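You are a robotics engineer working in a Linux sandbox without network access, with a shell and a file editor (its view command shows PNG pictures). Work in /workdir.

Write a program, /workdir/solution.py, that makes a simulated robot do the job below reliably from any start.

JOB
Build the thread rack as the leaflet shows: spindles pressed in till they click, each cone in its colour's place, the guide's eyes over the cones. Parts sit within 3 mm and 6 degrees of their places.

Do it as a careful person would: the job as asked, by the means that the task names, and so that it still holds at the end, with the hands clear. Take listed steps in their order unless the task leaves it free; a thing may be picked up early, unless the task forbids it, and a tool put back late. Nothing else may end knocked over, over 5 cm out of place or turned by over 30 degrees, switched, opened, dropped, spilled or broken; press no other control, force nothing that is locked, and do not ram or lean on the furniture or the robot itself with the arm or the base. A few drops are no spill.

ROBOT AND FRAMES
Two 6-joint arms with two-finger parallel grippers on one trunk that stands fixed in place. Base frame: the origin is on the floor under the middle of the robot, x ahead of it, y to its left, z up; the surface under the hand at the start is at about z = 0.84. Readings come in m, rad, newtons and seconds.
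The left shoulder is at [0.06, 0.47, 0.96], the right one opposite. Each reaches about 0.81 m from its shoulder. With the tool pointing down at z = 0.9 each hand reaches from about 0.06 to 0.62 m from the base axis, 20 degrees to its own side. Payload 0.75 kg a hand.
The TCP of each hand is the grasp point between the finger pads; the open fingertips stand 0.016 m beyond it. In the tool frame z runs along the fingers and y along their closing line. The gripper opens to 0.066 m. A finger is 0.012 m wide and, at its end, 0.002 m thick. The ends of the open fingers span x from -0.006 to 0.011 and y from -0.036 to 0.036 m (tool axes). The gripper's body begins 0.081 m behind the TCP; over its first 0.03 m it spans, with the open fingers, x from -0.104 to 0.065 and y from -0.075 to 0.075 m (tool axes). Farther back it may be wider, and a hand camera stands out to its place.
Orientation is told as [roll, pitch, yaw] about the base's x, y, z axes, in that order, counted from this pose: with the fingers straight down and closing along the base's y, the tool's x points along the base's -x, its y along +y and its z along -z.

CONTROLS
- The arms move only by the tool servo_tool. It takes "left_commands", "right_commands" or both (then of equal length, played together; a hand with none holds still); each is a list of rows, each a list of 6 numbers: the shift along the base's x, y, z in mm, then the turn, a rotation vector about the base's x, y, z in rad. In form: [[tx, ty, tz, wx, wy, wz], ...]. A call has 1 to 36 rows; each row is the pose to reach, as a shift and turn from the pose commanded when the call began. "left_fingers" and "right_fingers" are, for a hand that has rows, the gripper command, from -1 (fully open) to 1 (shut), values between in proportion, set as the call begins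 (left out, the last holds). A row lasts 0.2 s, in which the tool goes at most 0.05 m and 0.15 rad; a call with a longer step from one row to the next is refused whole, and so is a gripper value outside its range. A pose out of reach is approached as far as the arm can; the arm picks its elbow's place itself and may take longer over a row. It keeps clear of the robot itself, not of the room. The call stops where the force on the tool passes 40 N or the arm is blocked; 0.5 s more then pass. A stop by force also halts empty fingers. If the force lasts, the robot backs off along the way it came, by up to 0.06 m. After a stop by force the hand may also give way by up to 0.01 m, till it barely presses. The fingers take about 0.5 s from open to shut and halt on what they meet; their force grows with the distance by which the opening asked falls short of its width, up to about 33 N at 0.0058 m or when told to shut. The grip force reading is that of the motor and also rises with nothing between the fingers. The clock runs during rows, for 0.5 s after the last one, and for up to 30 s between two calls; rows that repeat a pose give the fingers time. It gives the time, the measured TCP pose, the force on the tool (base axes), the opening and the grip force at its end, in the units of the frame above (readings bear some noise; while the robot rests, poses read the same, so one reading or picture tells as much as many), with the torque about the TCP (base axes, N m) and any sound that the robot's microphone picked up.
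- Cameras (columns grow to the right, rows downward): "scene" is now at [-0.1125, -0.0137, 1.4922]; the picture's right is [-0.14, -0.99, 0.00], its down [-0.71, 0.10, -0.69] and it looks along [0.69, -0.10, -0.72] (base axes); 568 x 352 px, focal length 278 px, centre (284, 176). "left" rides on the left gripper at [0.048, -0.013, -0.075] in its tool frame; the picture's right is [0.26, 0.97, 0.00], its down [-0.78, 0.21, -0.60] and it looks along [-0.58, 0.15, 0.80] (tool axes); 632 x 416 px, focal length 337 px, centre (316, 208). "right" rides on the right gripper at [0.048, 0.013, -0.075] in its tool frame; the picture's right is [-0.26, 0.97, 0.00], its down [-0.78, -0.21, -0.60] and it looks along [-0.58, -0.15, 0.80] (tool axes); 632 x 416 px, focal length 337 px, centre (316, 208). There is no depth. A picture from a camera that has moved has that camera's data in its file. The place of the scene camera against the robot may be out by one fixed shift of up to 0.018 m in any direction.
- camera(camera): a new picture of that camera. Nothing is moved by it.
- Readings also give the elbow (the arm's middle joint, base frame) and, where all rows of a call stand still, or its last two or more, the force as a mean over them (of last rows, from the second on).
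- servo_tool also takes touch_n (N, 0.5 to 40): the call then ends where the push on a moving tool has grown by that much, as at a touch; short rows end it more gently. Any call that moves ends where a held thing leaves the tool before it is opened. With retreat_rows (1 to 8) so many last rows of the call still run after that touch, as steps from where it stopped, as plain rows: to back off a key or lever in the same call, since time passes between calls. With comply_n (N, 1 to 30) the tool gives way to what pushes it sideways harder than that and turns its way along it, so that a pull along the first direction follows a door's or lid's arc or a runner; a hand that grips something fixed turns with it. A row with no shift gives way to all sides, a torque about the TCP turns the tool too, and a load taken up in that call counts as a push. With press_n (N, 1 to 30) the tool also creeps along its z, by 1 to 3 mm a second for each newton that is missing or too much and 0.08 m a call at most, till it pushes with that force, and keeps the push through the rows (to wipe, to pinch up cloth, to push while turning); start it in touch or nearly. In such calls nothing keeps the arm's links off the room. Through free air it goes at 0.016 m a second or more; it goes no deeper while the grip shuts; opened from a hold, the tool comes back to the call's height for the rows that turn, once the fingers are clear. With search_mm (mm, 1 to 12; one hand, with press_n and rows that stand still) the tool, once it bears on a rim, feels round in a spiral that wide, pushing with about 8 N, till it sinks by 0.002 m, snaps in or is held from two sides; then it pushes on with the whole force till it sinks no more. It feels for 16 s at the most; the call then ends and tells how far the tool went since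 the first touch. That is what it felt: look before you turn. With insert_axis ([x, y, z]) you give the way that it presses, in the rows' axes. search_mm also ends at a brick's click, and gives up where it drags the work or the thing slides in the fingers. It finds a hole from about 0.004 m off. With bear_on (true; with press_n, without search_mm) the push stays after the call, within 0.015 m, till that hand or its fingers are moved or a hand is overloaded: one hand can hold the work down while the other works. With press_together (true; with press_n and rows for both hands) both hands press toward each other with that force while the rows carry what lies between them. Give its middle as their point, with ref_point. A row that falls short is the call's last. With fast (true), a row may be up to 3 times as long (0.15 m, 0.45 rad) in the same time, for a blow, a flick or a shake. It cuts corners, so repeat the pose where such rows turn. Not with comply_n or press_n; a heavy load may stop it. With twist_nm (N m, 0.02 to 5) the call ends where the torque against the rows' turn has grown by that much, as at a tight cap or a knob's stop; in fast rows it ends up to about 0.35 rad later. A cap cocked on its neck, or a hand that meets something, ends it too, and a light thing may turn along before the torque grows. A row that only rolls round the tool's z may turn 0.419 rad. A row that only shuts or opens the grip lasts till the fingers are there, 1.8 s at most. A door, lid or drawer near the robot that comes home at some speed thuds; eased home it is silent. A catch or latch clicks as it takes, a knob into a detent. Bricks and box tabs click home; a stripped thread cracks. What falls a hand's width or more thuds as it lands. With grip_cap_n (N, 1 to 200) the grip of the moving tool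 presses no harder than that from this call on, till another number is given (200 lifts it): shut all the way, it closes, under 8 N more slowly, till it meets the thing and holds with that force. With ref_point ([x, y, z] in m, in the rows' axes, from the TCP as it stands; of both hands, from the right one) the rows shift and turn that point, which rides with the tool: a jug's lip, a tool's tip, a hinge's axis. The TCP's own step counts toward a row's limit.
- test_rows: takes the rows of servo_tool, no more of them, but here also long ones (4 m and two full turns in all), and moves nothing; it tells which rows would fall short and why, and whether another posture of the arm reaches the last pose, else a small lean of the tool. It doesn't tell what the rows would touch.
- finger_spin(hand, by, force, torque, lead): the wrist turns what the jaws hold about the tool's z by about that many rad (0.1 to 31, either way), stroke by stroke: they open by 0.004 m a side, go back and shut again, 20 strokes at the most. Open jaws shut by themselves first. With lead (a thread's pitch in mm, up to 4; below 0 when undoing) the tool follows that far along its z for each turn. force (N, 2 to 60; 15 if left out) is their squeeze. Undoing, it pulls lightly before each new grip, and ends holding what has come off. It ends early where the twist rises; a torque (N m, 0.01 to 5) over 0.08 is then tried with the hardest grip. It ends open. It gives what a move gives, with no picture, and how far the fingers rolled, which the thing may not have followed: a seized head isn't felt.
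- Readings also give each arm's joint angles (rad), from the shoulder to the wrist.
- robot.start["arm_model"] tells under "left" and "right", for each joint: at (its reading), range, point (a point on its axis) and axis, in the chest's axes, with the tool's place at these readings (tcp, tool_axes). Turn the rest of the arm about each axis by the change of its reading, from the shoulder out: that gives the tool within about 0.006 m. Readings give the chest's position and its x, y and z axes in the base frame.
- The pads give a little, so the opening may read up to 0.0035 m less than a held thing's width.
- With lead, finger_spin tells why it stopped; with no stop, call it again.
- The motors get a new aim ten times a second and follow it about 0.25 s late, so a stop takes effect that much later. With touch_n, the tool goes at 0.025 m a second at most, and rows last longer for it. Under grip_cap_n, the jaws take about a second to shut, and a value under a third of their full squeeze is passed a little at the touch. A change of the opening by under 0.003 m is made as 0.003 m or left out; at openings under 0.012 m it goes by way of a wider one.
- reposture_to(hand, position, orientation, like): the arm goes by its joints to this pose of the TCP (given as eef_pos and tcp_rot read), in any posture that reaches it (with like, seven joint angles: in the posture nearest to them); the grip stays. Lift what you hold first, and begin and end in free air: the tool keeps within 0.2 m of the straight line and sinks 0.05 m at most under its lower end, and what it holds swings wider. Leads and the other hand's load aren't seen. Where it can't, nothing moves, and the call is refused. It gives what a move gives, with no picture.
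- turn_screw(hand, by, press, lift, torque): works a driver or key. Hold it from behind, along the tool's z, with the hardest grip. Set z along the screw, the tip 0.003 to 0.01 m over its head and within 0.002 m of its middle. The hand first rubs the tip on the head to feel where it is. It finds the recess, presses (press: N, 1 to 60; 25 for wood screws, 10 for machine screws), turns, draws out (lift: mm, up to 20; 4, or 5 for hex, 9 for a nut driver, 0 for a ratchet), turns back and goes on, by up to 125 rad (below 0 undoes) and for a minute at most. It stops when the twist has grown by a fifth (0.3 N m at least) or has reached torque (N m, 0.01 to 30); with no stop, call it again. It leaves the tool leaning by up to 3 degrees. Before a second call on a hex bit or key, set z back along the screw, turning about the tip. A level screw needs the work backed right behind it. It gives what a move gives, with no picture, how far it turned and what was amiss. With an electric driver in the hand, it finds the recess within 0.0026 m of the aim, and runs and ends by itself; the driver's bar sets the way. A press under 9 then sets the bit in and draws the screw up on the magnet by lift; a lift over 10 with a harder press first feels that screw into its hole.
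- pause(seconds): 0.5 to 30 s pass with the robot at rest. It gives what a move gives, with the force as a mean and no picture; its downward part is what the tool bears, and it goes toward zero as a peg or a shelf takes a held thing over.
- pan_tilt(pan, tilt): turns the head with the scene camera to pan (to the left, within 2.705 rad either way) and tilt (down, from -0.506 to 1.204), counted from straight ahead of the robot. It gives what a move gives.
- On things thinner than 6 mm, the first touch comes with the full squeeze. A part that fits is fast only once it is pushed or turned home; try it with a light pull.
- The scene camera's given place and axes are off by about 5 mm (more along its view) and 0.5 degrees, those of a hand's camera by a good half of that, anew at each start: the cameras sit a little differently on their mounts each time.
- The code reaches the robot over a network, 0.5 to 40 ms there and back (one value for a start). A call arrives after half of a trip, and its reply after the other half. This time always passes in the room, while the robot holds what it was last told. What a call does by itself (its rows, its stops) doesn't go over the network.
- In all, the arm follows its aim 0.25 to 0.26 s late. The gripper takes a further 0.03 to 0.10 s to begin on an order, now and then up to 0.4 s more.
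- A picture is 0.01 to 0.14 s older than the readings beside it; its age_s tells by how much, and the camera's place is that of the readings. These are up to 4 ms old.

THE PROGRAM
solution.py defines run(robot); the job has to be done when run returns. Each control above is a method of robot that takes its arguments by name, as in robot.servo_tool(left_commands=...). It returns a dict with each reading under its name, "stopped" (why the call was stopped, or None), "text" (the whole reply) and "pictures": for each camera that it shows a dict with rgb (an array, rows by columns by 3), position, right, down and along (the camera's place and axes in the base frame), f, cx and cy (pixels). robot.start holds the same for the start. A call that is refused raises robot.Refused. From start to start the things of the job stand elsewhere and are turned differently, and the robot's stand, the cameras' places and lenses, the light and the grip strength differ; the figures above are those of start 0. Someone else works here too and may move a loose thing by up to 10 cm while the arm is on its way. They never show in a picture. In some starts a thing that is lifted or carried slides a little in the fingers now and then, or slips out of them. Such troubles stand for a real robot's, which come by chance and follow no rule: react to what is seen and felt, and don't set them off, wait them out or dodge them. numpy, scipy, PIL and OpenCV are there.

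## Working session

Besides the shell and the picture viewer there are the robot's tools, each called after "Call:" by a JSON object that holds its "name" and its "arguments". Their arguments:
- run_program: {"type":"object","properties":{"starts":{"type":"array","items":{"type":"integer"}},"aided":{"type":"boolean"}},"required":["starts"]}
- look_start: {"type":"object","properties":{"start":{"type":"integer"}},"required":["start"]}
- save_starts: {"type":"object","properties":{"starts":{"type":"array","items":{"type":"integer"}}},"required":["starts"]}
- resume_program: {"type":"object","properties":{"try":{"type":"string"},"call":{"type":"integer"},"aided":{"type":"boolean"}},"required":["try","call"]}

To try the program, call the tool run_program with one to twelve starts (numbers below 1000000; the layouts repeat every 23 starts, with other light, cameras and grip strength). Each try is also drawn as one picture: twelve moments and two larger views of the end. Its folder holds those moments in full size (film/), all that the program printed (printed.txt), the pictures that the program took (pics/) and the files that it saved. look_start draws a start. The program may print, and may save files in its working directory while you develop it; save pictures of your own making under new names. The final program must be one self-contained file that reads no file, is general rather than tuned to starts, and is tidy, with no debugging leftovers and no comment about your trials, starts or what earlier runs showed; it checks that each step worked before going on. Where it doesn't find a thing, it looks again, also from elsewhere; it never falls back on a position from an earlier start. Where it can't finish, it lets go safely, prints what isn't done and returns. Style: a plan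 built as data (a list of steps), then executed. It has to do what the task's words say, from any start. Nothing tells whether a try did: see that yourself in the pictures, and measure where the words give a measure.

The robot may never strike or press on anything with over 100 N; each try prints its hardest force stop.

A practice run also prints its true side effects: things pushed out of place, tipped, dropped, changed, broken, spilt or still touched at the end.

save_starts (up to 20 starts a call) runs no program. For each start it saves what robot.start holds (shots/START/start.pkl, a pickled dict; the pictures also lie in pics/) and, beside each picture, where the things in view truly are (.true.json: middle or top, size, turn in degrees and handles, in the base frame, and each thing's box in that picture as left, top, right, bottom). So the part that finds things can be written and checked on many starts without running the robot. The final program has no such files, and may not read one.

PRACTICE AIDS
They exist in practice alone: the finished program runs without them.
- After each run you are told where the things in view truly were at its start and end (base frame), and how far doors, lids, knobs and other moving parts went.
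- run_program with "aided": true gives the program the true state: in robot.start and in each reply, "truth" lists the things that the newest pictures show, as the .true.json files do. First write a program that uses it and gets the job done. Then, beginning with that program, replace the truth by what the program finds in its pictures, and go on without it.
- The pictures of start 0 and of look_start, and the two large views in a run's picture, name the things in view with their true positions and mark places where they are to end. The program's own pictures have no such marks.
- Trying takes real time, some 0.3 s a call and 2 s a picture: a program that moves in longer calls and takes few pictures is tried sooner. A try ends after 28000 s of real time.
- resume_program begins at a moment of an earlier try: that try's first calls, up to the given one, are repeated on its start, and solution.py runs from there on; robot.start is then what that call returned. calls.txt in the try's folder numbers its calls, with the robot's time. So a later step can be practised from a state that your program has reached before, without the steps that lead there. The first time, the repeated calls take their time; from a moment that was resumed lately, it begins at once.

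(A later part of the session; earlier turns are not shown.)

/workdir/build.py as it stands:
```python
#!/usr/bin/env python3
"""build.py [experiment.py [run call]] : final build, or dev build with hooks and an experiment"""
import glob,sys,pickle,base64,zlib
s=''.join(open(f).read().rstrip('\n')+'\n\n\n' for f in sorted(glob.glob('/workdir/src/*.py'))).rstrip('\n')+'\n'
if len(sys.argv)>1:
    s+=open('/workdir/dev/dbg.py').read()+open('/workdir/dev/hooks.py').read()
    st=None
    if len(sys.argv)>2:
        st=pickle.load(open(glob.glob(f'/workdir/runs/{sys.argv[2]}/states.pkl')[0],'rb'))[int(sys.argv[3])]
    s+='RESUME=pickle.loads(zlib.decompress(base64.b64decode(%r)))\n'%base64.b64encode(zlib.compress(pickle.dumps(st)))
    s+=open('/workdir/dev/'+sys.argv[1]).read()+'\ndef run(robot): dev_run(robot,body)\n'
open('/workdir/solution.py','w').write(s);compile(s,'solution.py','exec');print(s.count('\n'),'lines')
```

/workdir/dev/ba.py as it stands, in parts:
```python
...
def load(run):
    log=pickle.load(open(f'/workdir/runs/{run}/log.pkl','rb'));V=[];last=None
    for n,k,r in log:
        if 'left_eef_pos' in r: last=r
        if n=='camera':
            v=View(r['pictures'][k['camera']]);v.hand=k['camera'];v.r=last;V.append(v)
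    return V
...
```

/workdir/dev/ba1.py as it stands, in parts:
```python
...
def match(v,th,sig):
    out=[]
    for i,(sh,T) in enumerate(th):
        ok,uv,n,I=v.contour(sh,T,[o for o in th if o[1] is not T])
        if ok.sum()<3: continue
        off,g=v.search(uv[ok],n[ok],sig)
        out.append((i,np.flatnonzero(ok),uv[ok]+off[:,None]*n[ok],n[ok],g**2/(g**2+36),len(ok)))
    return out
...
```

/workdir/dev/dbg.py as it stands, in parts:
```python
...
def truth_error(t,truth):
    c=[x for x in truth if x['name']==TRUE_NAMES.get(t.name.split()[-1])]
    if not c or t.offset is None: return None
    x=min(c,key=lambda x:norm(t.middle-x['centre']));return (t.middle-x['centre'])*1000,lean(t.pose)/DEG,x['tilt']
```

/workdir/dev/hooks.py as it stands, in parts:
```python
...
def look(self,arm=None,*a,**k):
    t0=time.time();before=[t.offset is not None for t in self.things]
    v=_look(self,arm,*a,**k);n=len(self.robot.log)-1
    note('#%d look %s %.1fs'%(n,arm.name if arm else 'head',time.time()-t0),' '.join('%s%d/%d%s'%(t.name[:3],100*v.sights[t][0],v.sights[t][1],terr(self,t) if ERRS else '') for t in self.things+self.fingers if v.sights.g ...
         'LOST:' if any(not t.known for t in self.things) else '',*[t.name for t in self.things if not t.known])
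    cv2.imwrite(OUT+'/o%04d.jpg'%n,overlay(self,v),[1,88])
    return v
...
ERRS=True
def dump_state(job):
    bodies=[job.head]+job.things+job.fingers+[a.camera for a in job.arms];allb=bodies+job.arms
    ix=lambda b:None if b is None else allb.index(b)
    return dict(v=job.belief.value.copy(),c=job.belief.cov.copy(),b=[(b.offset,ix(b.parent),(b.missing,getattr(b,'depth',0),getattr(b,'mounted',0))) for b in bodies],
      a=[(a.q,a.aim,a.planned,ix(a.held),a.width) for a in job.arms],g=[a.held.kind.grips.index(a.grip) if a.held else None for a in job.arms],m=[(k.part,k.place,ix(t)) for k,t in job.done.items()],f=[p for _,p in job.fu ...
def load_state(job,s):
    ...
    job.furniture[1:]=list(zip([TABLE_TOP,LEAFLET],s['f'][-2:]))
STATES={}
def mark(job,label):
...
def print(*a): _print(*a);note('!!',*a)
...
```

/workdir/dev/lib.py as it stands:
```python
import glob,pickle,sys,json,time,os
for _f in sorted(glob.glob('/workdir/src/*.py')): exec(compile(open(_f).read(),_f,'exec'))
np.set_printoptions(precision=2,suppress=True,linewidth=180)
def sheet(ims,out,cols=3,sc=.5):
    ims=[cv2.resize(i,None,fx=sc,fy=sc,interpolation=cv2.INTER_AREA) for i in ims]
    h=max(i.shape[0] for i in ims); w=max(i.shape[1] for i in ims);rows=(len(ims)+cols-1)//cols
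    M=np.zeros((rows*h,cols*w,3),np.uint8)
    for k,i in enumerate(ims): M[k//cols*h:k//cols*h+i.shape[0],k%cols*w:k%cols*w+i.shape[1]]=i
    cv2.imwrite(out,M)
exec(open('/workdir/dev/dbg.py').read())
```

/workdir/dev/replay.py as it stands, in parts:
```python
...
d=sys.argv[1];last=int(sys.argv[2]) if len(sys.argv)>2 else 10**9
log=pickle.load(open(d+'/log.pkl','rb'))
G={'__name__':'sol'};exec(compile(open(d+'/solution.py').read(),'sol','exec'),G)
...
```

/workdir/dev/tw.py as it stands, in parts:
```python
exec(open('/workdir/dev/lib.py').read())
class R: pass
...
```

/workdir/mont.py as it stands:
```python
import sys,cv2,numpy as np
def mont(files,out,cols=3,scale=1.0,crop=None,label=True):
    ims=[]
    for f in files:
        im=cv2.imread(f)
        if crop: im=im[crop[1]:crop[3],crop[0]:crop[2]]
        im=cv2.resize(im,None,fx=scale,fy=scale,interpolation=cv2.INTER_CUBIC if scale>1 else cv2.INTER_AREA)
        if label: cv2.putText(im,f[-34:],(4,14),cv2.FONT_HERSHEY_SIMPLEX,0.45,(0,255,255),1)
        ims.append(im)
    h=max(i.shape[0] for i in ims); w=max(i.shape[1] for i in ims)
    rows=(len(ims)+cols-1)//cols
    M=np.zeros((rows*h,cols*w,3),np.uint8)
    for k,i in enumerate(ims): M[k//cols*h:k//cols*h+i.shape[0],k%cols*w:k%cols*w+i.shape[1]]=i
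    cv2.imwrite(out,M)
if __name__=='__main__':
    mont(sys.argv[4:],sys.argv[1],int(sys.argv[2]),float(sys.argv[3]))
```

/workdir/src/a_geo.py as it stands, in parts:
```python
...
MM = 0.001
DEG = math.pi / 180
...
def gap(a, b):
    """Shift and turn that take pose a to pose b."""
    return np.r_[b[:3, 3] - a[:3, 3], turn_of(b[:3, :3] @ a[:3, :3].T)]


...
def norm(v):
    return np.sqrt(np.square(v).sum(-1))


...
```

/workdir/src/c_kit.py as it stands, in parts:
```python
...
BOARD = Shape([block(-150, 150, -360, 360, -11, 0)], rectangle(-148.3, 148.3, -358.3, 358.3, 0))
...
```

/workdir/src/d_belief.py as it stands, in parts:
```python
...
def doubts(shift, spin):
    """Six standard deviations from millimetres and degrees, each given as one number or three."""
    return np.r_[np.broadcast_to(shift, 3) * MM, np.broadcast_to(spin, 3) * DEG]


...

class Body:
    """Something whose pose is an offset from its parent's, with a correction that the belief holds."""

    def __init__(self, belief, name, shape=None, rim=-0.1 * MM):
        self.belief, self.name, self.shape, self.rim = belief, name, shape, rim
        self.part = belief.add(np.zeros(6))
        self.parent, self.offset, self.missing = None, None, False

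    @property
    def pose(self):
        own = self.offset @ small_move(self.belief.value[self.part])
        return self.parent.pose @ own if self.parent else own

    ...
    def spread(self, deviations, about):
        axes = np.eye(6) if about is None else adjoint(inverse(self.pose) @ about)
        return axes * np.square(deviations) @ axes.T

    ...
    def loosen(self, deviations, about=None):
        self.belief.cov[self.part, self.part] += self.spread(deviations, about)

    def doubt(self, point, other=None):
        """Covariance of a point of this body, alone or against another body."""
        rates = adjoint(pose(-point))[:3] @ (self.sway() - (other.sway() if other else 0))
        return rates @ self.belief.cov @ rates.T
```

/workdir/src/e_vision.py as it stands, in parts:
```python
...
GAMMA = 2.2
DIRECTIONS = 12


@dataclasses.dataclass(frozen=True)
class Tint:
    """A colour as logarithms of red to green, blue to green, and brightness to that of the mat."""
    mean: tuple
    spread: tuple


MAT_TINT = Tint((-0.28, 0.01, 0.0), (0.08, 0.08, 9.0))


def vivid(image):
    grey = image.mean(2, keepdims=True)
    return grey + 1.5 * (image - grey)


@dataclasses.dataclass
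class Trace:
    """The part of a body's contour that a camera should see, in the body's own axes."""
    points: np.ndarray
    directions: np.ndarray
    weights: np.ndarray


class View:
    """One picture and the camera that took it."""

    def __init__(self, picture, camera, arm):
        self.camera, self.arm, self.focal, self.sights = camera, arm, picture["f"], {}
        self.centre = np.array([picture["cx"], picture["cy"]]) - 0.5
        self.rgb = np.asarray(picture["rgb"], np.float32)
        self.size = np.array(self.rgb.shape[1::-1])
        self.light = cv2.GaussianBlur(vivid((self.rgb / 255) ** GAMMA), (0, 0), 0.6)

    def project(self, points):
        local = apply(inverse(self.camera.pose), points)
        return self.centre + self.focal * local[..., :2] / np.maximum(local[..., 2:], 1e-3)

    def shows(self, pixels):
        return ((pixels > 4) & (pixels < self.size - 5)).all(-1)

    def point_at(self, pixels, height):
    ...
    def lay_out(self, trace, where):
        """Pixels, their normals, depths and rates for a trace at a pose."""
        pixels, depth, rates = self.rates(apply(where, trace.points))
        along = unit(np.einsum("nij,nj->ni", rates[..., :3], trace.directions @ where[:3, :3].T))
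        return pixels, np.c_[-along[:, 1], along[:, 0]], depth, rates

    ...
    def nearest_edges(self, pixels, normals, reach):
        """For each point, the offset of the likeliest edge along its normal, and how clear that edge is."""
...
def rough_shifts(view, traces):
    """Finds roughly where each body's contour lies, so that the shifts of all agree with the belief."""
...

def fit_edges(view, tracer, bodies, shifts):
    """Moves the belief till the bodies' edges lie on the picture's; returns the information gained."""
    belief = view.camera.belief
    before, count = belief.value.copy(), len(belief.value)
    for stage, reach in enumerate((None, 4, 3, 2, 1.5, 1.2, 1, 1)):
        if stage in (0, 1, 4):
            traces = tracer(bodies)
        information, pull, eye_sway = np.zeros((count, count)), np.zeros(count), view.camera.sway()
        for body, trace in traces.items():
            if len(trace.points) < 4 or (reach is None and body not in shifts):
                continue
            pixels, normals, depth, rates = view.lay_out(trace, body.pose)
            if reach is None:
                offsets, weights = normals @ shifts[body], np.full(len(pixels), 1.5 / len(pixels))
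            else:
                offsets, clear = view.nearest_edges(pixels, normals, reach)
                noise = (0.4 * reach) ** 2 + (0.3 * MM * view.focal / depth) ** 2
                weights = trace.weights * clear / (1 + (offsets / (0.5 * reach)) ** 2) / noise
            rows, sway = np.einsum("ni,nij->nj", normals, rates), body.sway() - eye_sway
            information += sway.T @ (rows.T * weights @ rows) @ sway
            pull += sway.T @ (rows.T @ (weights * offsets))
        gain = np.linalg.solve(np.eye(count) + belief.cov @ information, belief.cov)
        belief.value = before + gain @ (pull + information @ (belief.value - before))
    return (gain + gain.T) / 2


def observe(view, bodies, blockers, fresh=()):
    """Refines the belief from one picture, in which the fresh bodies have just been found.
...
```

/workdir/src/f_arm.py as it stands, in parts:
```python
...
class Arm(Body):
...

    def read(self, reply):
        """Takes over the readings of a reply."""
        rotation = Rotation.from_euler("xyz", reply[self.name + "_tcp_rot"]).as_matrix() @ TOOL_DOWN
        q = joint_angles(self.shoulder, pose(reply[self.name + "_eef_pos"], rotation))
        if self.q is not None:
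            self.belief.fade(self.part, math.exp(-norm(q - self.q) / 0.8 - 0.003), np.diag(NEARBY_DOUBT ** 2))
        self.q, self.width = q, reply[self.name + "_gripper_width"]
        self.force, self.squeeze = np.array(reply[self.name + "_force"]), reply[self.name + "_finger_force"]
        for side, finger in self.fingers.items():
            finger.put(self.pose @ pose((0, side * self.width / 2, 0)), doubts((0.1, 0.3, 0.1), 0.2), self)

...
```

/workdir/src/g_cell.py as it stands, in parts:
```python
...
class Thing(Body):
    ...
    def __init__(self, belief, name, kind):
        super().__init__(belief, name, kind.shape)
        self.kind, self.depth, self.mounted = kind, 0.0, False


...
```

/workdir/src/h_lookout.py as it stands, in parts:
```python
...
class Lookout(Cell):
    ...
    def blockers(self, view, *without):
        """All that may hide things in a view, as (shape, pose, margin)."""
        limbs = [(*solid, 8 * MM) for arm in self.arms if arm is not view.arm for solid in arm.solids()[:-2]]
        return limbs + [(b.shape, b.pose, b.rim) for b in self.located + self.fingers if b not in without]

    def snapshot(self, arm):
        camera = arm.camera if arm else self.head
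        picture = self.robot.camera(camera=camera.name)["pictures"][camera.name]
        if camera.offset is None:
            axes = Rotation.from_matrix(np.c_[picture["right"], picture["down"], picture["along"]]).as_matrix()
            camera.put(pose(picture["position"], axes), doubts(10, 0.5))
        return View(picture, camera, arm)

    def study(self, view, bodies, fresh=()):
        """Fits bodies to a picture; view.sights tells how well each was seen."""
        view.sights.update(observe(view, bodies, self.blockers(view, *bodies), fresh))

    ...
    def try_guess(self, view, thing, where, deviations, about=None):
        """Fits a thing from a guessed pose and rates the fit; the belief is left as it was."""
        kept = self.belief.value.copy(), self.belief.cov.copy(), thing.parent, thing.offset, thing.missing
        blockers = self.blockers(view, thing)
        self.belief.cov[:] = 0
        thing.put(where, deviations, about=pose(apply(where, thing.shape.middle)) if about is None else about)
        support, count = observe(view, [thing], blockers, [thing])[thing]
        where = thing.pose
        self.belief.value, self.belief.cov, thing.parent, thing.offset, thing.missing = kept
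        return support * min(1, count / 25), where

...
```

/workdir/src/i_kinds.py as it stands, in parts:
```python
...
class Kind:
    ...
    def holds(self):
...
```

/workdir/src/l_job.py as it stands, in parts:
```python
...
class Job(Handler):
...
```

View /tmp/m.png

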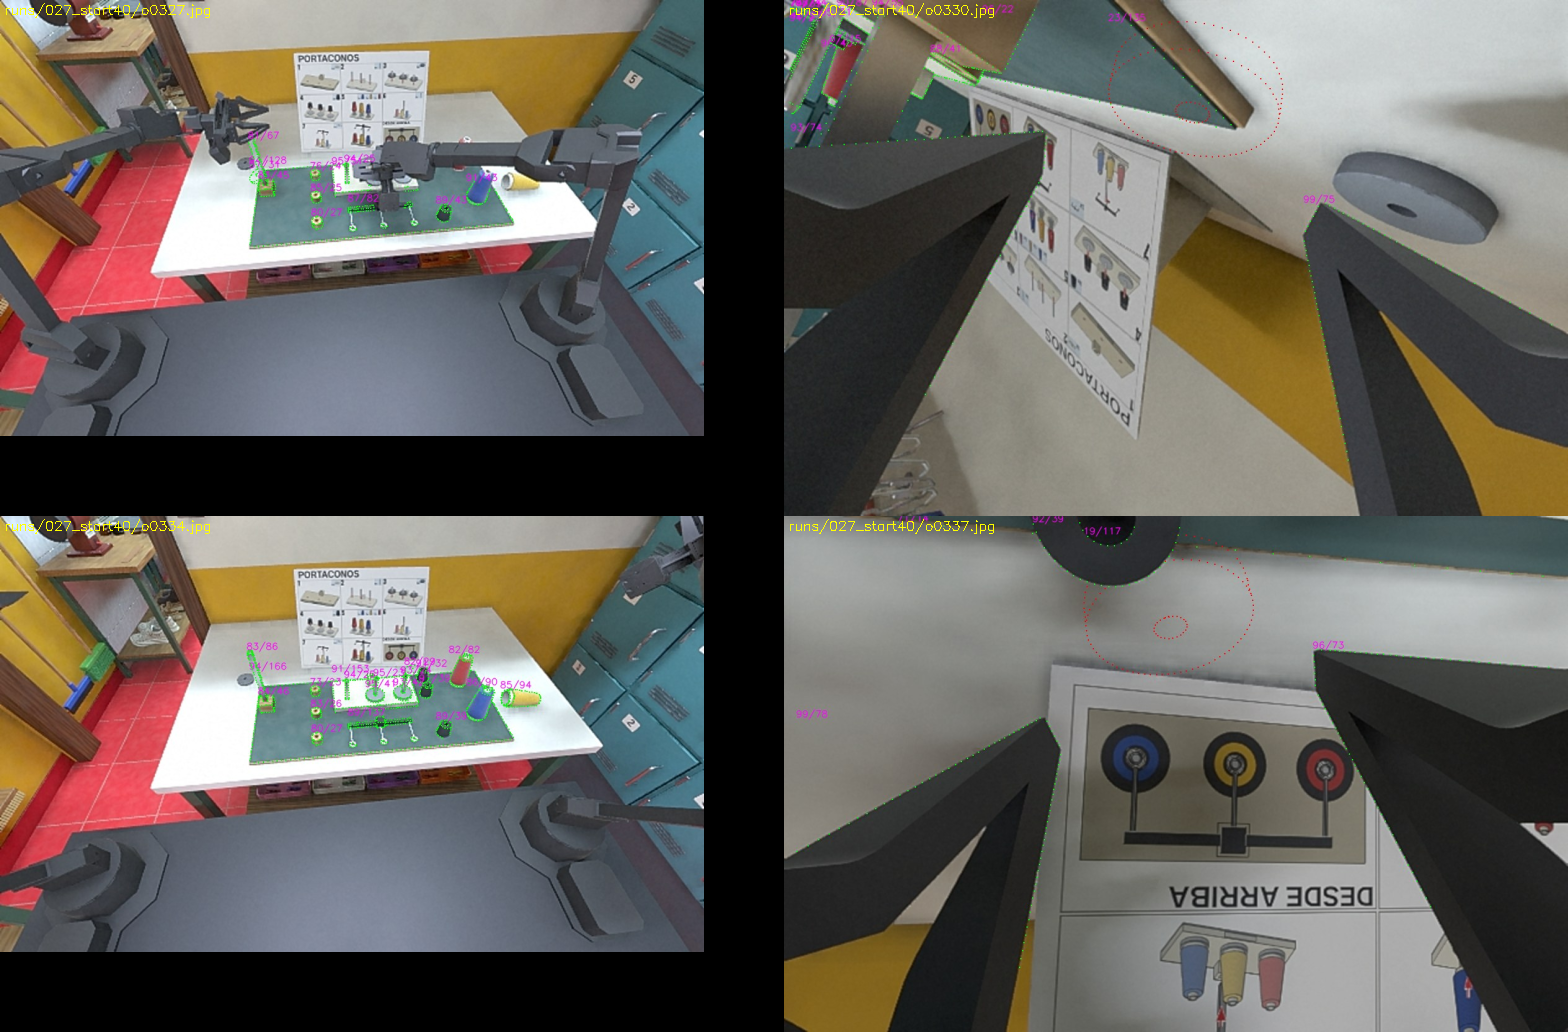

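```bash
cd /workdir && export OMP_NUM_THREADS=1 OPENBLAS_NUM_THREADS=1; (ls -d runs/027_* | xargs -P2 -I{} python3 dev/replay.py {} > /tmp/replay.log 2>&1 &) ; sleep 560; grep looks /tmp/replay.log
```

```text
runs/027_start25 32 looks
runs/027_start30 45 looks
runs/027_start28 180 looks
runs/027_start31 45 looks
runs/027_start32 187 looks
runs/027_start34 169 looks
```

```bash
cd /workdir; grep looks /tmp/replay.log; pgrep -af replay | head; ls runs/027_*/looks.pkl
```

```text
runs/027_start25 32 looks
runs/027_start30 45 looks
runs/027_start28 180 looks
runs/027_start31 45 looks
runs/027_start32 187 looks
runs/027_start34 169 looks
runs/027_start35 56 looks
runs/027_start36 172 looks
runs/027_start40 192 looks
runs/027_start42 176 looks
runs/027_start43 51 looks
5157 xargs -P2 -I{} python3 dev/replay.py {}
runs/027_start25/looks.pkl
runs/027_start28/looks.pkl
runs/027_start30/looks.pkl
runs/027_start31/looks.pkl
runs/027_start32/looks.pkl
runs/027_start34/looks.pkl
runs/027_start35/looks.pkl
runs/027_start36/looks.pkl
runs/027_start40/looks.pkl
runs/027_start42/looks.pkl
runs/027_start43/looks.pkl
```

```bash
cd /workdir && python3 - <<'EOF'
import re
h=open('dev/hooks.py').read()
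a=h.index('def dump_state');b=h.index('STATES={}')
open('dev/state.py','w').write(h[a:b]);open('dev/hooks.py','w').write(h[:a]+h[b:])
s=open('build.py').read().replace("+open('/workdir/dev/hooks.py').read()","+open('/workdir/dev/state.py').read()+open('/workdir/dev/hooks.py').read()");open('build.py','w').write(s)
EOF
cat > dev/case.py <<'EOF'
exec(open('/workdir/dev/lib.py').read());exec(open('/workdir/dev/state.py').read())
class Stub:
    class Refused(Exception): pass
    def camera(s,camera): return s.reply
def dec(r):
    r=dict(r);r['pictures']={c:{**p,'rgb':cv2.imdecode(p['rgb'],1)} for c,p in r['pictures'].items()};return r
class Run:
    def __init__(s,name):
        s.d=glob.glob('/workdir/runs/'+name)[0];s.name=s.d.split('/')[-1]
        s.log=pickle.load(open(s.d+'/log.pkl','rb'));s.looks=pickle.load(open(s.d+'/looks.pkl','rb')) if os.path.exists(s.d+'/looks.pkl') else {}
        s.marks=pickle.load(open(s.d+'/states.pkl','rb'))
    def job(s,n,st=None):
        r=Stub();r.start=s.log[0][2];j=Job(r);name=None
        if st is None: name,st=s.looks[n];r.reply=dec(s.log[n][2])
        load_state(j,{**st,'c':st['c'].astype(float)});j.truth=s.log[n][2].get('truth') or []
        return j,{a.name:a for a in j.arms}.get(name)
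def line(j,v,least=12):
    def terr(t):
        e=truth_error(t,j.truth) if isinstance(t,Thing) else None
        return '' if e is None else '[far]' if norm(e[0])>60 else str(e[0].round().astype(int)).replace('  ',' ').replace('[ ','[')
    return ' '.join('%s%d/%d%s'%(t.name[:3],100*v.sights[t][0],v.sights[t][1],terr(t)) for t in j.things+j.fingers if v.sights.get(t,(0,0))[1]>=least and t.name!='stand')+' '+' '.join('-'+t.name[:3] for t in j.things if not t.known)
EOF
python3 - <<'EOF'
import re,glob,collections,numpy as np
S=collections.defaultdict(list);bad=[]
for d in sorted(glob.glob('/workdir/runs/027_*')):
    if d[-2:] in('25','35','52'): continue
    for l in open(d+'/detail.txt'):
        m=re.match(r'#(\d+) look (\w+)',l)
        if not m: continue
        b=[]
        for k,s,c in re.findall(r'([a-z]{3})(\d+)/(\d+)',l):
            if int(c)>=40:
                S[k,m[2]=='head'].append(int(s))
                if k in('bas','hol','red','yel','blu','mas') and int(s)<62 and int(c)>=60: b.append(k+s+'/'+c)
        if b: bad.append(d[-2:]+'#'+m[1]+m[2][0]+':'+','.join(b))
for k in sorted(S): print(k,len(S[k]),np.percentile(S[k],[1,5,25,50,75]).round())
print(len(bad),' '.join(bad))
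EOF
```

```text
('bas', False) 778 [72. 77. 84. 89. 93.]
('bas', True) 149 [82. 85. 88. 90. 91.]
('blu', False) 240 [65. 76. 81. 85. 87.]
('blu', True) 117 [77. 81. 84. 85. 86.]
('boa', False) 239 [62. 76. 89. 94. 98.]
('boa', True) 172 [91. 92. 94. 94. 95.]
('fin', False) 2232 [31. 54. 87. 93. 96.]
('gui', False) 614 [37. 46. 64. 74. 82.]
('gui', True) 169 [81. 85. 88. 89. 90.]
('hol', False) 727 [66. 71. 82. 89. 94.]
('hol', True) 77 [78. 84. 87. 91. 95.]
('mas', False) 155 [37. 69. 81. 86. 90.]
('mas', True) 135 [74. 75. 81. 83. 84.]
('pad', False) 1056 [10. 15. 78. 84. 88.]
('pad', True) 187 [85. 87. 90. 93. 94.]
('red', False) 338 [58. 75. 84. 87. 90.]
('red', True) 122 [67. 69. 81. 82. 86.]
('spi', False) 826 [40. 59. 69. 75. 81.]
('yel', False) 276 [62. 74. 82. 86. 88.]
('yel', True) 138 [79. 81. 83. 84. 87.]
17 28#514r:hol61/136 28#797l:mas54/136 30#18r:red43/99 32#17r:yel9/133 32#425r:hol55/129 32#536l:red55/218 32#566r:yel21/242 32#750l:mas33/138 32#770l:mas36/183 32#774l:mas38/168 34#373r:bas59/76 34#493l:red55/245 34#600r:blu59/274 36#344r:bas55/65 36#454r:hol48/128 36#711r:bas60/66 42#559l:red45/91
```

```bash
cd /workdir && python3 mont.py /tmp/m.png 3 0.45 runs/027_start35/o0014.jpg runs/027_start35/o0252.jpg runs/027_start32/o0017.jpg runs/027_start32/o0566.jpg runs/027_start30/o0018.jpg runs/027_start42/o0559.jpg runs/027_start32/o0770.jpg runs/027_start36/o0454.jpg runs/027_start32/o0536.jpg
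```

```text
(no output)
```

View /tmp/m.png

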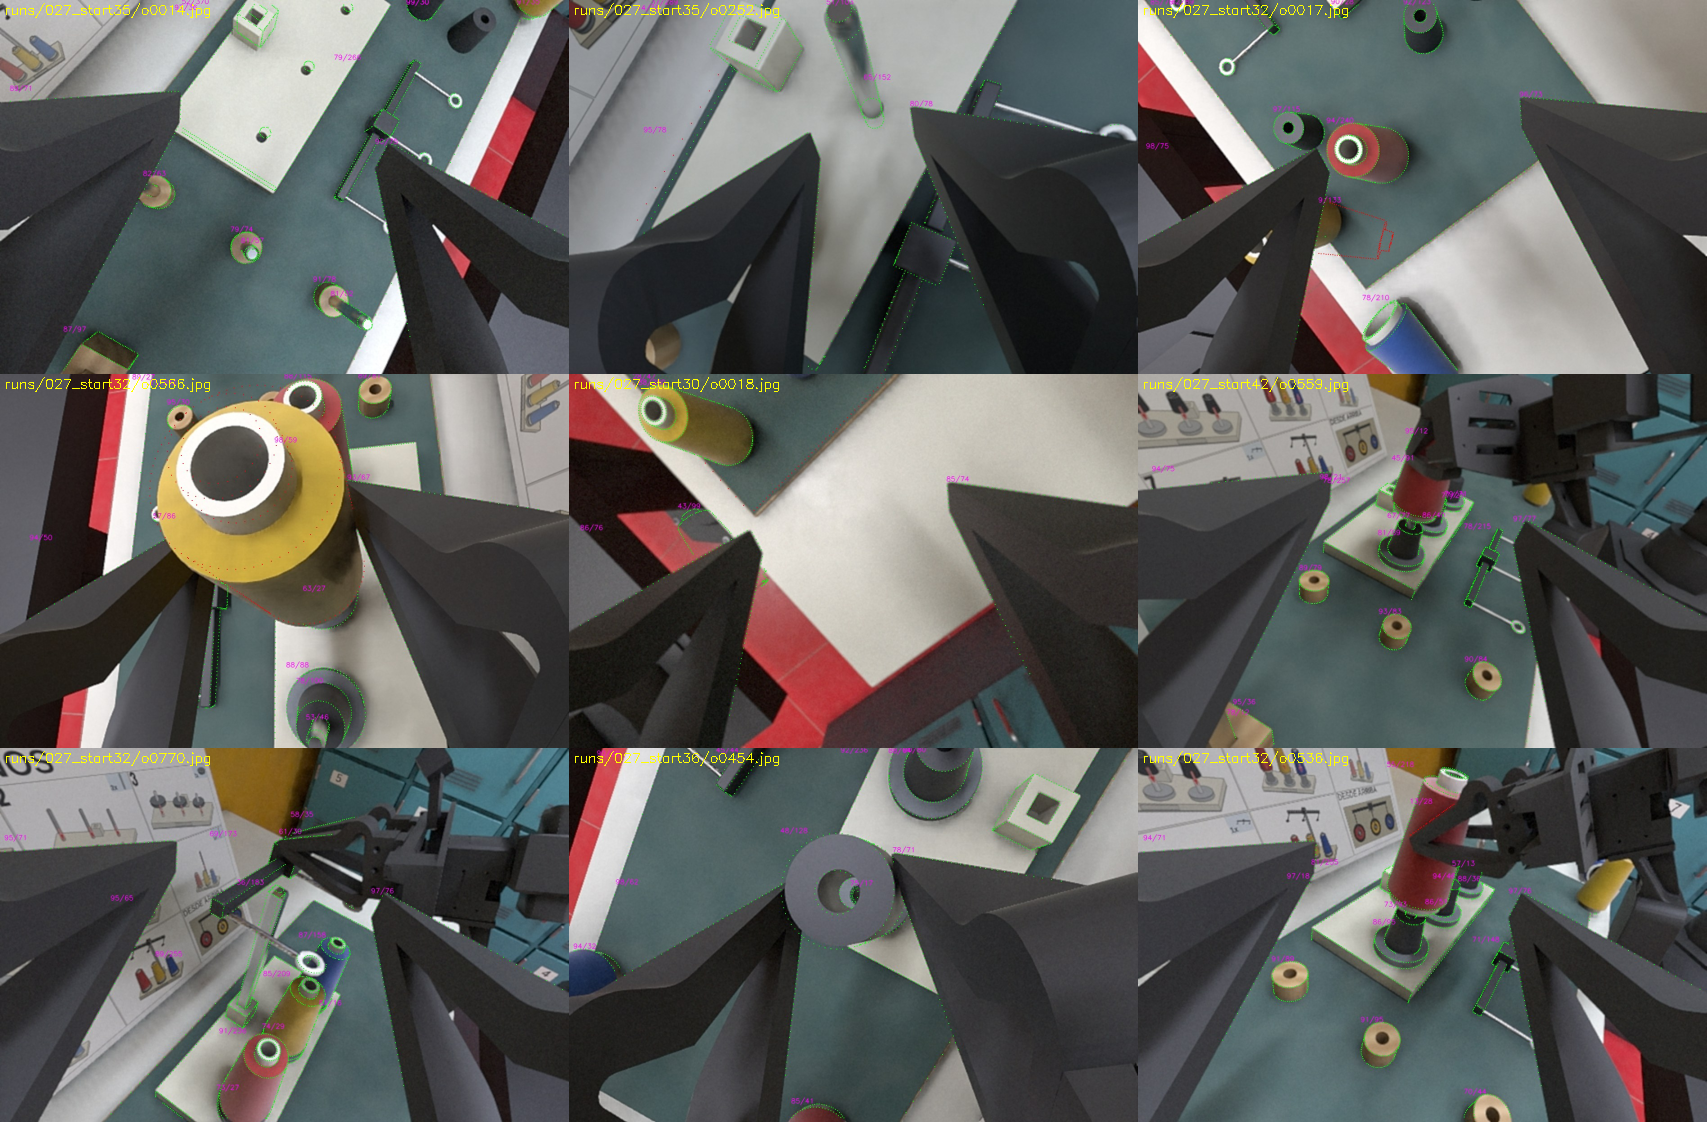

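```bash
cd /workdir && export OMP_NUM_THREADS=1 OPENBLAS_NUM_THREADS=1; python3 - <<'EOF'
s=open('src/e_vision.py').read()
s=s.replace("def fit_edges(view, tracer, bodies, shifts):","REACHES = [4, 3, 2, 1.5, 1.2, 1, 1]\n\n\ndef fit_edges(view, tracer, bodies, shifts):").replace("enumerate((None, 4, 3, 2, 1.5, 1.2, 1, 1)):\n        if stage in (0, 1, 4):","enumerate([None] + REACHES):\n        if stage in (0, 1) or reach in (4, 1.5):")
open('src/e_vision.py','w').write(s)
EOF
cat > dev/v1.py <<'EOF'
exec(open('/workdir/dev/case.py').read())
CASES={'25':[66],'35':[14,21,22,252],'32':[566,750,770,536],'36':[454,344],'42':[559]}
for k,ns in CASES.items():
    R=Run('027_start'+k)
    for n in ns:
        for name,reaches,infl in (('plain',[4,3,2,1.5,1.2,1,1],0),('wide',[12,9,6.5,4,3,2,1.5,1.2,1,1],0),('arm',[4,3,2,1.5,1.2,1,1],1),('arm+wide',[12,9,6.5,4,3,2,1.5,1.2,1,1],1),('all+wide',[12,9,6.5,4,3,2,1.5,1.2,1,1],2)):
            REACHES[:]=reaches
            j,arm=R.job(n);v=j.snapshot(arm);before=v.camera.pose;v0=j.belief.value.copy()
            if infl and arm: arm.loosen(doubts(2,.6))
            if infl==2:
                for t in j.placed:
                    if t.kind.loose: t.loosen(doubts((3,3,3),(2,2,2)) if t.parent else doubts((4,4,.2),(.2,.2,3)))
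            c0=j.belief.cov.copy();t0=time.time()
            j.study(v,j.placed+(j.fingers if arm else []));d=j.belief.value-v0
            g=gap(before,v.camera.pose)
            print(k,n,'%-8s'%name,'%.1fs'%(time.time()-t0),'cam %.1f %.1f'%(norm(g[:3])*1e3,norm(g[3:])/DEG),'M %.0f'%(d@np.linalg.pinv(c0,1e-10)@d),'S %.0f'%sum(s*c for s,c in v.sights.values()),' '.join('%s%d/%d'%(b.name[:3],s*100,c) for b,(s,c) in v.sights.items() if c>=50 and b.name not in('finger','stand')))
EOF
python3 dev/v1.py | cut -c1-170
```

```text
25 66 plain    0.5s cam 1.2 0.2 M 9 S 397 bas35/291 hol53/141 spi63/104 gui29/57
25 66 wide     0.5s cam 4.3 0.6 M 96 S 610 bas86/280 hol87/142 spi70/105 gui43/58
25 66 arm      0.3s cam 4.8 0.6 M 8 S 645 bas91/281 hol96/142 spi71/107 gui46/65
25 66 arm+wide 0.3s cam 4.8 0.6 M 8 S 647 bas91/281 hol96/143 spi71/107 gui46/65
25 66 all+wide 0.3s cam 4.9 0.6 M 7 S 644 bas92/277 hol96/142 spi72/106 gui50/60
35 14 plain    0.6s cam 2.1 0.3 M 4 S 855 spi81/82 spi81/57 gui79/266
35 14 wide     0.8s cam 2.1 0.3 M 4 S 856 spi81/82 spi81/58 gui79/265
35 14 arm      0.6s cam 1.0 0.3 M 4 S 859 spi83/82 spi81/57 gui79/269
35 14 arm+wide 0.9s cam 1.1 0.3 M 4 S 857 spi81/81 spi81/57 gui79/268
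35 14 all+wide 0.8s cam 1.0 0.3 M 3 S 866 spi84/85 spi81/57 gui79/267
35 21 plain    0.4s cam 1.4 0.7 M 28 S 1053 bas53/405 red71/85 hol95/135 hol95/136 hol78/143 gui78/275
35 21 wide     0.5s cam 1.6 0.8 M 35 S 1048 bas52/408 red68/84 hol94/136 hol94/136 hol78/143 gui78/277
35 21 arm      0.4s cam 3.6 0.9 M 25 S 1038 bas53/407 red60/83 hol93/136 hol94/136 hol76/143 gui78/279
35 21 arm+wide 0.5s cam 3.7 0.9 M 26 S 1035 bas53/406 red60/83 hol93/136 hol93/136 hol76/142 gui78/278
35 21 all+wide 0.5s cam 2.7 0.2 M 3 S 1273 bas92/421 red94/83 hol97/139 hol97/139 hol82/143 gui78/278
35 22 plain    0.9s cam 1.2 0.1 M 5 S 1189 boa93/163 bas68/216 red85/89 yel88/104 blu88/99 pad93/59 pad93/65 gui92/153
35 22 wide     1.3s cam 1.1 0.1 M 4 S 1188 boa93/163 bas68/216 red85/89 yel88/104 blu88/99 pad93/55 pad93/67 gui92/153
35 22 arm      1.0s cam 1.2 0.1 M 5 S 1189 boa93/163 bas68/216 red85/89 yel88/104 blu88/99 pad93/59 pad93/65 gui92/153
35 22 arm+wide 1.3s cam 1.1 0.1 M 4 S 1188 boa93/163 bas68/216 red85/89 yel88/104 blu88/99 pad93/55 pad93/67 gui92/153
35 22 all+wide 1.3s cam 1.3 0.1 M 4 S 1233 boa93/163 bas88/216 red84/94 yel88/109 blu88/101 pad92/53 pad93/66 gui90/152
35 252 plain    0.5s cam 1.0 0.3 M 13 S 363 bas37/289 spi51/103 gui37/170
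35 252 wide     0.4s cam 2.2 0.7 M 49 S 430 bas56/290 spi68/103 gui30/162
35 252 arm      0.3s cam 4.8 0.6 M 8 S 530 bas79/291 spi71/103 gui46/167
35 252 arm+wide 0.4s cam 5.2 0.4 M 9 S 550 bas81/293 spi71/106 gui52/168
35 252 all+wide 0.3s cam 4.3 0.5 M 7 S 551 bas85/278 spi72/104 gui59/154
32 566 plain    0.7s cam 0.2 0.2 M 3 S 694 bas98/59 red88/115 yel21/242 pad88/88 hol78/100 gui57/86
32 566 wide     0.9s cam 0.2 0.3 M 4 S 693 bas98/59 red88/115 yel21/242 pad88/87 hol78/100 gui58/86
32 566 arm      0.7s cam 0.3 0.3 M 2 S 696 bas98/59 red88/115 yel21/242 pad88/88 hol79/101 gui56/86
32 566 arm+wide 0.9s cam 0.3 0.3 M 3 S 694 bas98/59 red88/115 yel21/242 pad88/87 hol78/101 gui58/86
32 566 all+wide 1.1s cam 0.7 0.1 M 2 S 944 bas99/60 red90/143 yel85/249 pad88/88 hol81/115 gui61/83
32 750 plain    0.9s cam 0.2 0.2 M 42 S 1232 boa92/99 bas74/229 red87/230 yel80/175 blu84/129 gui70/283 mas33/138
32 750 wide     1.3s cam 0.2 0.2 M 42 S 1224 boa91/99 bas74/228 red87/232 yel80/174 blu84/126 gui68/281 mas32/138
32 750 arm      1.0s cam 1.1 0.3 M 32 S 1226 boa91/99 bas76/219 red85/230 yel79/177 blu85/130 gui70/284 mas33/139
32 750 arm+wide 1.4s cam 1.0 0.3 M 33 S 1220 boa90/99 bas77/216 red85/230 yel79/176 blu85/125 gui69/284 mas32/139
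32 750 all+wide 1.3s cam 1.9 0.2 M 7 S 1280 boa92/101 bas80/195 red89/229 yel81/174 blu85/141 gui69/276 mas87/135
32 770 plain    0.6s cam 0.3 0.3 M 6 S 1244 boa95/65 bas89/255 red91/236 yel85/209 blu87/158 gui69/173 mas36/183
32 770 wide     0.7s cam 0.2 0.3 M 7 S 1250 boa94/65 bas89/254 red91/238 yel85/208 blu87/157 gui70/176 mas36/182
32 770 arm      0.9s cam 0.4 0.3 M 5 S 1243 boa95/64 bas89/255 red91/236 yel85/209 blu86/156 gui69/174 mas36/184
32 770 arm+wide 1.3s cam 0.3 0.3 M 6 S 1251 boa95/65 bas89/255 red91/238 yel85/210 blu87/158 gui70/175 mas36/182
32 770 all+wide 1.3s cam 1.7 0.4 M 3 S 1313 boa98/63 bas90/239 red92/238 yel67/216 blu80/155 gui70/183 mas90/180
32 536 plain    0.9s cam 0.2 0.0 M 5 S 1088 bas81/255 red55/218 pad86/51 pad86/95 hol73/93 gui71/148
32 536 wide     1.3s cam 0.2 0.0 M 5 S 1090 bas81/255 red55/218 pad86/51 pad86/95 hol73/93 gui71/148
32 536 arm      0.9s cam 1.5 0.2 M 7 S 1110 bas81/257 red64/219 pad85/51 pad85/95 hol70/87 gui73/149
32 536 arm+wide 1.2s cam 1.6 0.2 M 7 S 1116 bas81/257 red65/222 pad85/52 pad85/95 hol70/88 gui73/149
32 536 all+wide 1.3s cam 1.5 0.3 M 4 S 1165 bas81/248 red87/222 pad86/95 hol80/97 gui73/150
36 454 plain    0.6s cam 0.6 0.2 M 2 S 656 bas92/236 pad88/64 hol90/80 hol48/128
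36 454 wide     0.8s cam 0.6 0.2 M 2 S 656 bas92/236 pad88/64 hol90/80 hol48/128
36 454 arm      0.6s cam 0.9 0.3 M 1 S 652 bas92/234 pad90/63 hol91/79 hol48/128
36 454 arm+wide 0.8s cam 0.8 0.2 M 1 S 654 bas92/235 pad89/64 hol91/79 hol48/128
36 454 all+wide 0.8s cam 0.9 0.2 M 2 S 679 bas92/238 pad87/55 hol92/78 hol74/128
36 344 plain    0.3s cam 0.4 0.3 M 2 S 523 bas55/65 hol83/152 hol85/151 gui73/72
36 344 wide     0.3s cam 0.4 0.3 M 2 S 523 bas55/65 hol83/152 hol85/151 gui73/73
36 344 arm      0.3s cam 0.7 0.5 M 1 S 523 bas55/65 hol83/151 hol85/151 gui74/73
36 344 arm+wide 0.3s cam 1.5 0.7 M 2 S 492 bas54/64 hol82/152 hol83/148 gui57/72
36 344 all+wide 0.3s cam 0.8 0.4 M 1 S 506 bas56/63 hol84/151 hol86/150 gui66/68
42 559 plain    0.9s cam 0.1 0.1 M 5 S 1066 bas78/257 red45/91 pad81/89 hol67/77 gui78/215
42 559 wide     1.2s cam 0.1 0.1 M 5 S 1066 bas78/257 red45/91 pad81/89 hol67/77 gui78/215
42 559 arm      0.9s cam 0.2 0.1 M 2 S 1068 bas78/257 red45/89 pad81/89 hol66/75 gui78/215
42 559 arm+wide 1.2s cam 0.2 0.1 M 2 S 1067 bas78/257 red44/89 pad81/89 hol66/76 gui78/215
42 559 all+wide 1.2s cam 0.2 0.1 M 5 S 1095 bas80/255 red90/93 pad74/52 hol78/92 gui80/215
```

```bash
cd /workdir && export OMP_NUM_THREADS=1 OPENBLAS_NUM_THREADS=1; python3 - <<'EOF'
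s=open('src/e_vision.py').read()
a=s.index('REACHES = [4')
s=s[:a]+'''@dataclasses.dataclass
class Fit:
    """A state of the belief, what the picture adds to the state before, and (support, points in view) of each body."""
    value: np.ndarray
    cov: np.ndarray
    information: np.ndarray
    pull: np.ndarray
    sights: dict = None

    def gain_over(self, other):
        return sum((support - other.sights[body][0]) * min(count, other.sights[body][1], 150)
                   for body, (support, count) in self.sights.items())


def posterior(cov, information):
    out = np.linalg.solve(np.eye(len(cov)) + cov @ information, cov)
    return (out + out.T) / 2


class Observation:
    """Refines the belief from one picture. Blockers are (shape, pose, margin) of what is not fitted."""

    def __init__(self, view, bodies, blockers):
        self.view, self.bodies, self.blockers, self.belief = view, bodies, blockers, view.camera.belief
        self.value, self.cov = self.belief.value.copy(), self.belief.cov.copy()

    def traces(self, chosen):
        solids = {body: (body.shape, body.pose, body.rim) for body in self.bodies if body.known}
        return {body: self.view.trace(body.shape, body.pose,
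                                      self.blockers + [solid for other, solid in solids.items() if other is not body])
                for body in chosen}

    def fit_edges(self, bodies, shifts, reaches):
        """Moves the belief till the bodies' edges lie on the picture's, first by the shifts, then by the reaches."""
        view, belief = self.view, self.belief
        for stage, reach in enumerate([None] * bool(shifts) + reaches):
            if stage < 2 or reach in (4, 1.5):
                traces = self.traces(bodies)
            information, pull, eye_sway = np.zeros_like(self.cov), np.zeros_like(self.value), view.camera.sway()
            for body, trace in traces.items():
                if len(trace.points) < 4 or (reach is None and body not in shifts):
                    continue
                pixels, normals, depth, rates = view.lay_out(trace, body.pose)
                if reach is None:
                    offsets, weights = normals @ shifts[body], np.full(len(pixels), 1.5 / len(pixels))
                else:
                    offsets, clear = view.nearest_edges(pixels, normals, reach)
                    noise = (0.4 * reach) ** 2 + (0.3 * MM * view.focal / depth) ** 2
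                    weights = trace.weights * clear / (1 + (offsets / (0.5 * reach)) ** 2) / noise
                rows, sway = np.einsum("ni,nij->nj", normals, rates), body.sway() - eye_sway
                information += sway.T @ (rows.T * weights @ rows) @ sway
                pull += sway.T @ (rows.T @ (weights * offsets))
            pull += information @ (belief.value - self.value)
            cov = posterior(belief.cov, information)
            belief.value = self.value + cov @ pull
        return Fit(belief.value, cov, information, pull)

    def attempt(self, cov, reaches, fresh=(), start=None):
        """One fit, from the belief or from an earlier fit, and once more without the bodies that do not agree."""
        self.belief.value, self.belief.cov = self.value, cov
        if start:
            shifts, chosen = {}, [body for body in self.bodies if start.sights[body][0] > AGREEING]
        else:
            shifts = rough_shifts(self.view, self.traces([body for body in self.bodies if body not in fresh]))
            shifts.update({body: np.zeros(2) for body in fresh})
            chosen = [body for body in self.bodies if body in shifts or body.shape is BOARD]
        for _ in range(2):
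            self.belief.value = start.value if start else self.value
            fit = self.fit_edges(chosen, shifts, reaches)
            fit.sights = {body: (self.view.support(trace, body.pose), len(trace.points))
                          for body, trace in self.traces(self.bodies).items()}
            agreeing = [body for body, (support, count) in fit.sights.items() if support > AGREEING and count >= 6]
            if set(agreeing) == set(chosen):
                break
            chosen = agreeing
        return fit

    def least_doubt(self, fit, jolts):
        """The belief's covariance with only those jolts added that it takes to explain a fit."""
        def surprise(cov):
            return (np.linalg.slogdet(np.eye(len(cov)) + cov @ fit.information)[1]
                    - fit.pull @ posterior(cov, fit.information) @ fit.pull)

        cov = self.cov
        for _ in jolts:
            wider = min((cov + jolt for jolt in jolts), key=surprise)
            if surprise(wider) > surprise(cov) - 4:
                break
            cov = wider
        return cov

    def refine(self, fresh=()):
        """The fresh bodies have just been found in this picture. If others fit badly, they or the camera may
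        have been jolted. Returns (support, points in view) for each body."""
        fit = self.attempt(self.cov, NEAR_REACHES, fresh)
        poor = [body for body, (support, count) in fit.sights.items()
                if support < 0.78 and count >= 25 and body.may_move and body not in fresh]
        if poor:
            self.belief.value = self.value
            jolts = [body.jolt() for body in poor + [self.view.arm] if body]
            second = self.attempt(self.cov + sum(jolts), FAR_REACHES, fresh)
            if second.gain_over(fit) > 8:
                second = self.attempt(self.least_doubt(second, jolts), NEAR_REACHES[1:], start=second)
                fit = second if second.gain_over(fit) > 8 else fit
        self.belief.value, self.belief.cov = fit.value.copy(), fit.cov
        return fit.sights
'''
s=s.replace("DIRECTIONS = 12\n","DIRECTIONS = 12\nNEAR_REACHES = [4, 3, 2, 1.5, 1.2, 1, 1]\nFAR_REACHES = [12, 9, 6.5] + NEAR_REACHES\nAGREEING = 0.25\n")
open('src/e_vision.py','w').write(s)
s=open('src/d_belief.py').read()
s=s.replace('''class Body:
    """Something whose pose is an offset from its parent's, with a correction that the belief holds."""
''','''class Body:
    """Something whose pose is an offset from its parent's, with a correction that the belief holds."""
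    may_move = False
''')
s=s.replace('''    def doubt(self, point''','''    def jolt(self):
        """What an unnoticed jolt would add to the belief's covariance."""
        out = np.zeros_like(self.belief.cov)
        out[self.part, self.part] = self.spread(*self.jolt_doubt())
        return out

    def doubt(self, point''')
open('src/d_belief.py','w').write(s)
s=open('src/f_arm.py').read()
s=s.replace('''    def read(self, reply):''','''    def jolt_doubt(self):
        return doubts(2.5, 0.6), None

    def read(self, reply):''')
open('src/f_arm.py','w').write(s)
s=open('src/g_cell.py').read()
s=s.replace('''        self.kind, self.depth, self.mounted = kind, 0.0, False
''','''        self.kind, self.depth, self.mounted, self.may_move = kind, 0.0, False, kind.loose

    def jolt_doubt(self):
        if isinstance(self.parent, Arm):
            return doubts((4, 1.5, 4), (2, 4, 2)), self.parent.pose
        if self.parent:
            return doubts((1, 1, 3), (2, 2, 3)), None
        return doubts((5, 5, 0.5), (0.5, 0.5, 4)), pose(self.middle)
''')
open('src/g_cell.py','w').write(s)
s=open('src/h_lookout.py').read()
s=s.replace("observe(view, bodies, self.blockers(view, *bodies), fresh)","Observation(view, bodies, self.blockers(view, *bodies)).refine(fresh)").replace("observe(view, [thing], blockers, [thing])[thing]","Observation(view, [thing], blockers).refine([thing])[thing]")
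open('src/h_lookout.py','w').write(s)
EOF
cat > dev/v2.py <<'EOF'
exec(open('/workdir/dev/case.py').read())
# v2.py run:n,n ... or run:all  -- study only; prints looks in which the second attempt won
USED=[]
_ld=Observation.least_doubt
def ld(self,fit,jolts):
    c=_ld(self,fit,jolts);d=np.diag(c-self.cov);USED[:]=[b.name[:3] for b in self.bodies+[self.view.arm] if b and d[b.part].sum()>0];return c
Observation.least_doubt=ld
_at=Observation.attempt
def at_(self,*a,**k):
    f=_at(self,*a,**k);FITS.append(f);return f
Observation.attempt=at_
for a in sys.argv[1:]:
    k,ns=a.split(':');R=Run('*'+k if '_' in k else '027_start'+k);T=[]
    for n in (sorted(R.looks) if ns=='all' else map(int,ns.split(','))):
        if n>=len(R.log): continue
        j,arm=R.job(n);v=j.snapshot(arm);USED[:]=[];FITS=[];t0=time.time();before=v.camera.pose
        j.study(v,j.placed+(j.fingers if arm else []));T.append(time.time()-t0)
        won=len(FITS)==3 and FITS[2].gain_over(FITS[0])>8
        if won or ns!='all':
            g=gap(before,v.camera.pose)
            print(k,n,v.camera.name[0],len(FITS),'gain %.0f'%FITS[-1].gain_over(FITS[0]),USED,'cam %.1f'%(norm(g[:3])*1e3),' '.join('%s%d>%d'%(b.name[:3],FITS[0].sights[b][0]*100,s*100) for b,(s,c) in v.sights.items() if c>=25 and abs(s-FITS[0].sights[b][0])>.06))
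    print(k,'mean %.2fs'%np.mean(T))
EOF
python3 dev/v2.py 25:66 35:21,22,252 32:566,750,770,536 36:454,344 42:559 | cut -c1-170; (python3 dev/v2.py 28:all > /tmp/a.txt &  python3 dev/v2.py 36:all > /tmp/b.txt; wait); cat /tmp/a.txt /tmp/b.txt | cut -c1-120
```

```text
25 66 r 3 gain 172 ['rig'] cam 4.8 bas35>91 hol53>96 spi63>71 gui29>47
25 mean 0.98s
35 21 r 3 gain 87 ['bas'] cam 2.3 bas53>92 red71>92
35 22 s 3 gain 26 ['bas'] cam 1.0 bas68>88
35 252 r 3 gain 119 ['rig'] cam 4.8 bas37>78 spi51>71 gui37>56
35 mean 1.61s
32 566 r 3 gain 100 ['yel', 'gui'] cam 0.2 yel21>85 sta95>87
32 750 l 3 gain 94 ['mas'] cam 0.4 bas74>80 mas33>87
32 770 l 3 gain 88 ['pad', 'mas'] cam 0.4 mas36>90
32 536 l 3 gain 51 ['red'] cam 0.1 red55>88
32 mean 2.52s
36 454 r 3 gain 0 [] cam 0.6 
36 344 r 2 gain -13 [] cam 0.4 
36 mean 1.11s
42 559 l 3 gain 47 ['red'] cam 0.0 red45>91
42 mean 3.01s
28 208 r 3 gain 57 ['pad'] cam 0.4 pad18>87
28 365 l 3 gain 11 ['gui'] cam 1.4 gui43>56
28 567 r 3 gain 21 ['gui'] cam 0.6 gui46>67 sta75>82
28 580 r 3 gain 15 ['gui'] cam 0.2 gui46>63
28 688 r 3 gain 8 ['pad'] cam 1.6 
28 797 l 3 gain 31 ['pad', 'mas'] cam 0.3 pad72>81 mas54>73
28 mean 1.16s
36 51 l 3 gain 46 ['lef'] cam 1.6 boa79>95 bas82>91 blu68>77 hol85>98 spi53>65 fin79>65
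36 74 r 3 gain 12 ['gui'] cam 0.6 gui33>54
36 115 r 3 gain 58 ['rig'] cam 4.2 bas73>88 hol7>96 spi68>75 gui14>25
36 211 r 3 gain 15 [] cam 0.9 pad68>79
36 228 l 3 gain 11 ['pad'] cam 1.2 pad29>50
36 248 l 3 gain 29 ['pad'] cam 0.2 pad31>87
36 264 l 3 gain 27 ['pad'] cam 0.1 pad35>89
36 276 l 3 gain 36 ['pad'] cam 0.1 pad20>82
36 312 r 3 gain 34 ['pad'] cam 1.2 pad47>86 fin88>98
36 366 l 3 gain 39 ['lef'] cam 2.2 yel63>54 spi66>73 sta83>91 sta83>94 sta36>96 fin50>44
36 388 r 3 gain 25 ['rig'] cam 1.9 sta69>79 sta78>89
36 414 l 3 gain 15 ['lef'] cam 1.8 
36 509 l 3 gain 31 ['lef'] cam 1.7 sta85>94 sta76>96
36 640 r 3 gain 18 ['rig'] cam 2.1 bas73>86 yel67>74
36 690 r 3 gain 9 ['pad'] cam 0.3 pad62>91
36 725 r 3 gain 9 ['pad'] cam 0.5 pad70>97
36 748 r 3 gain 10 ['pad'] cam 0.6 pad65>91
36 mean 1.21s
```

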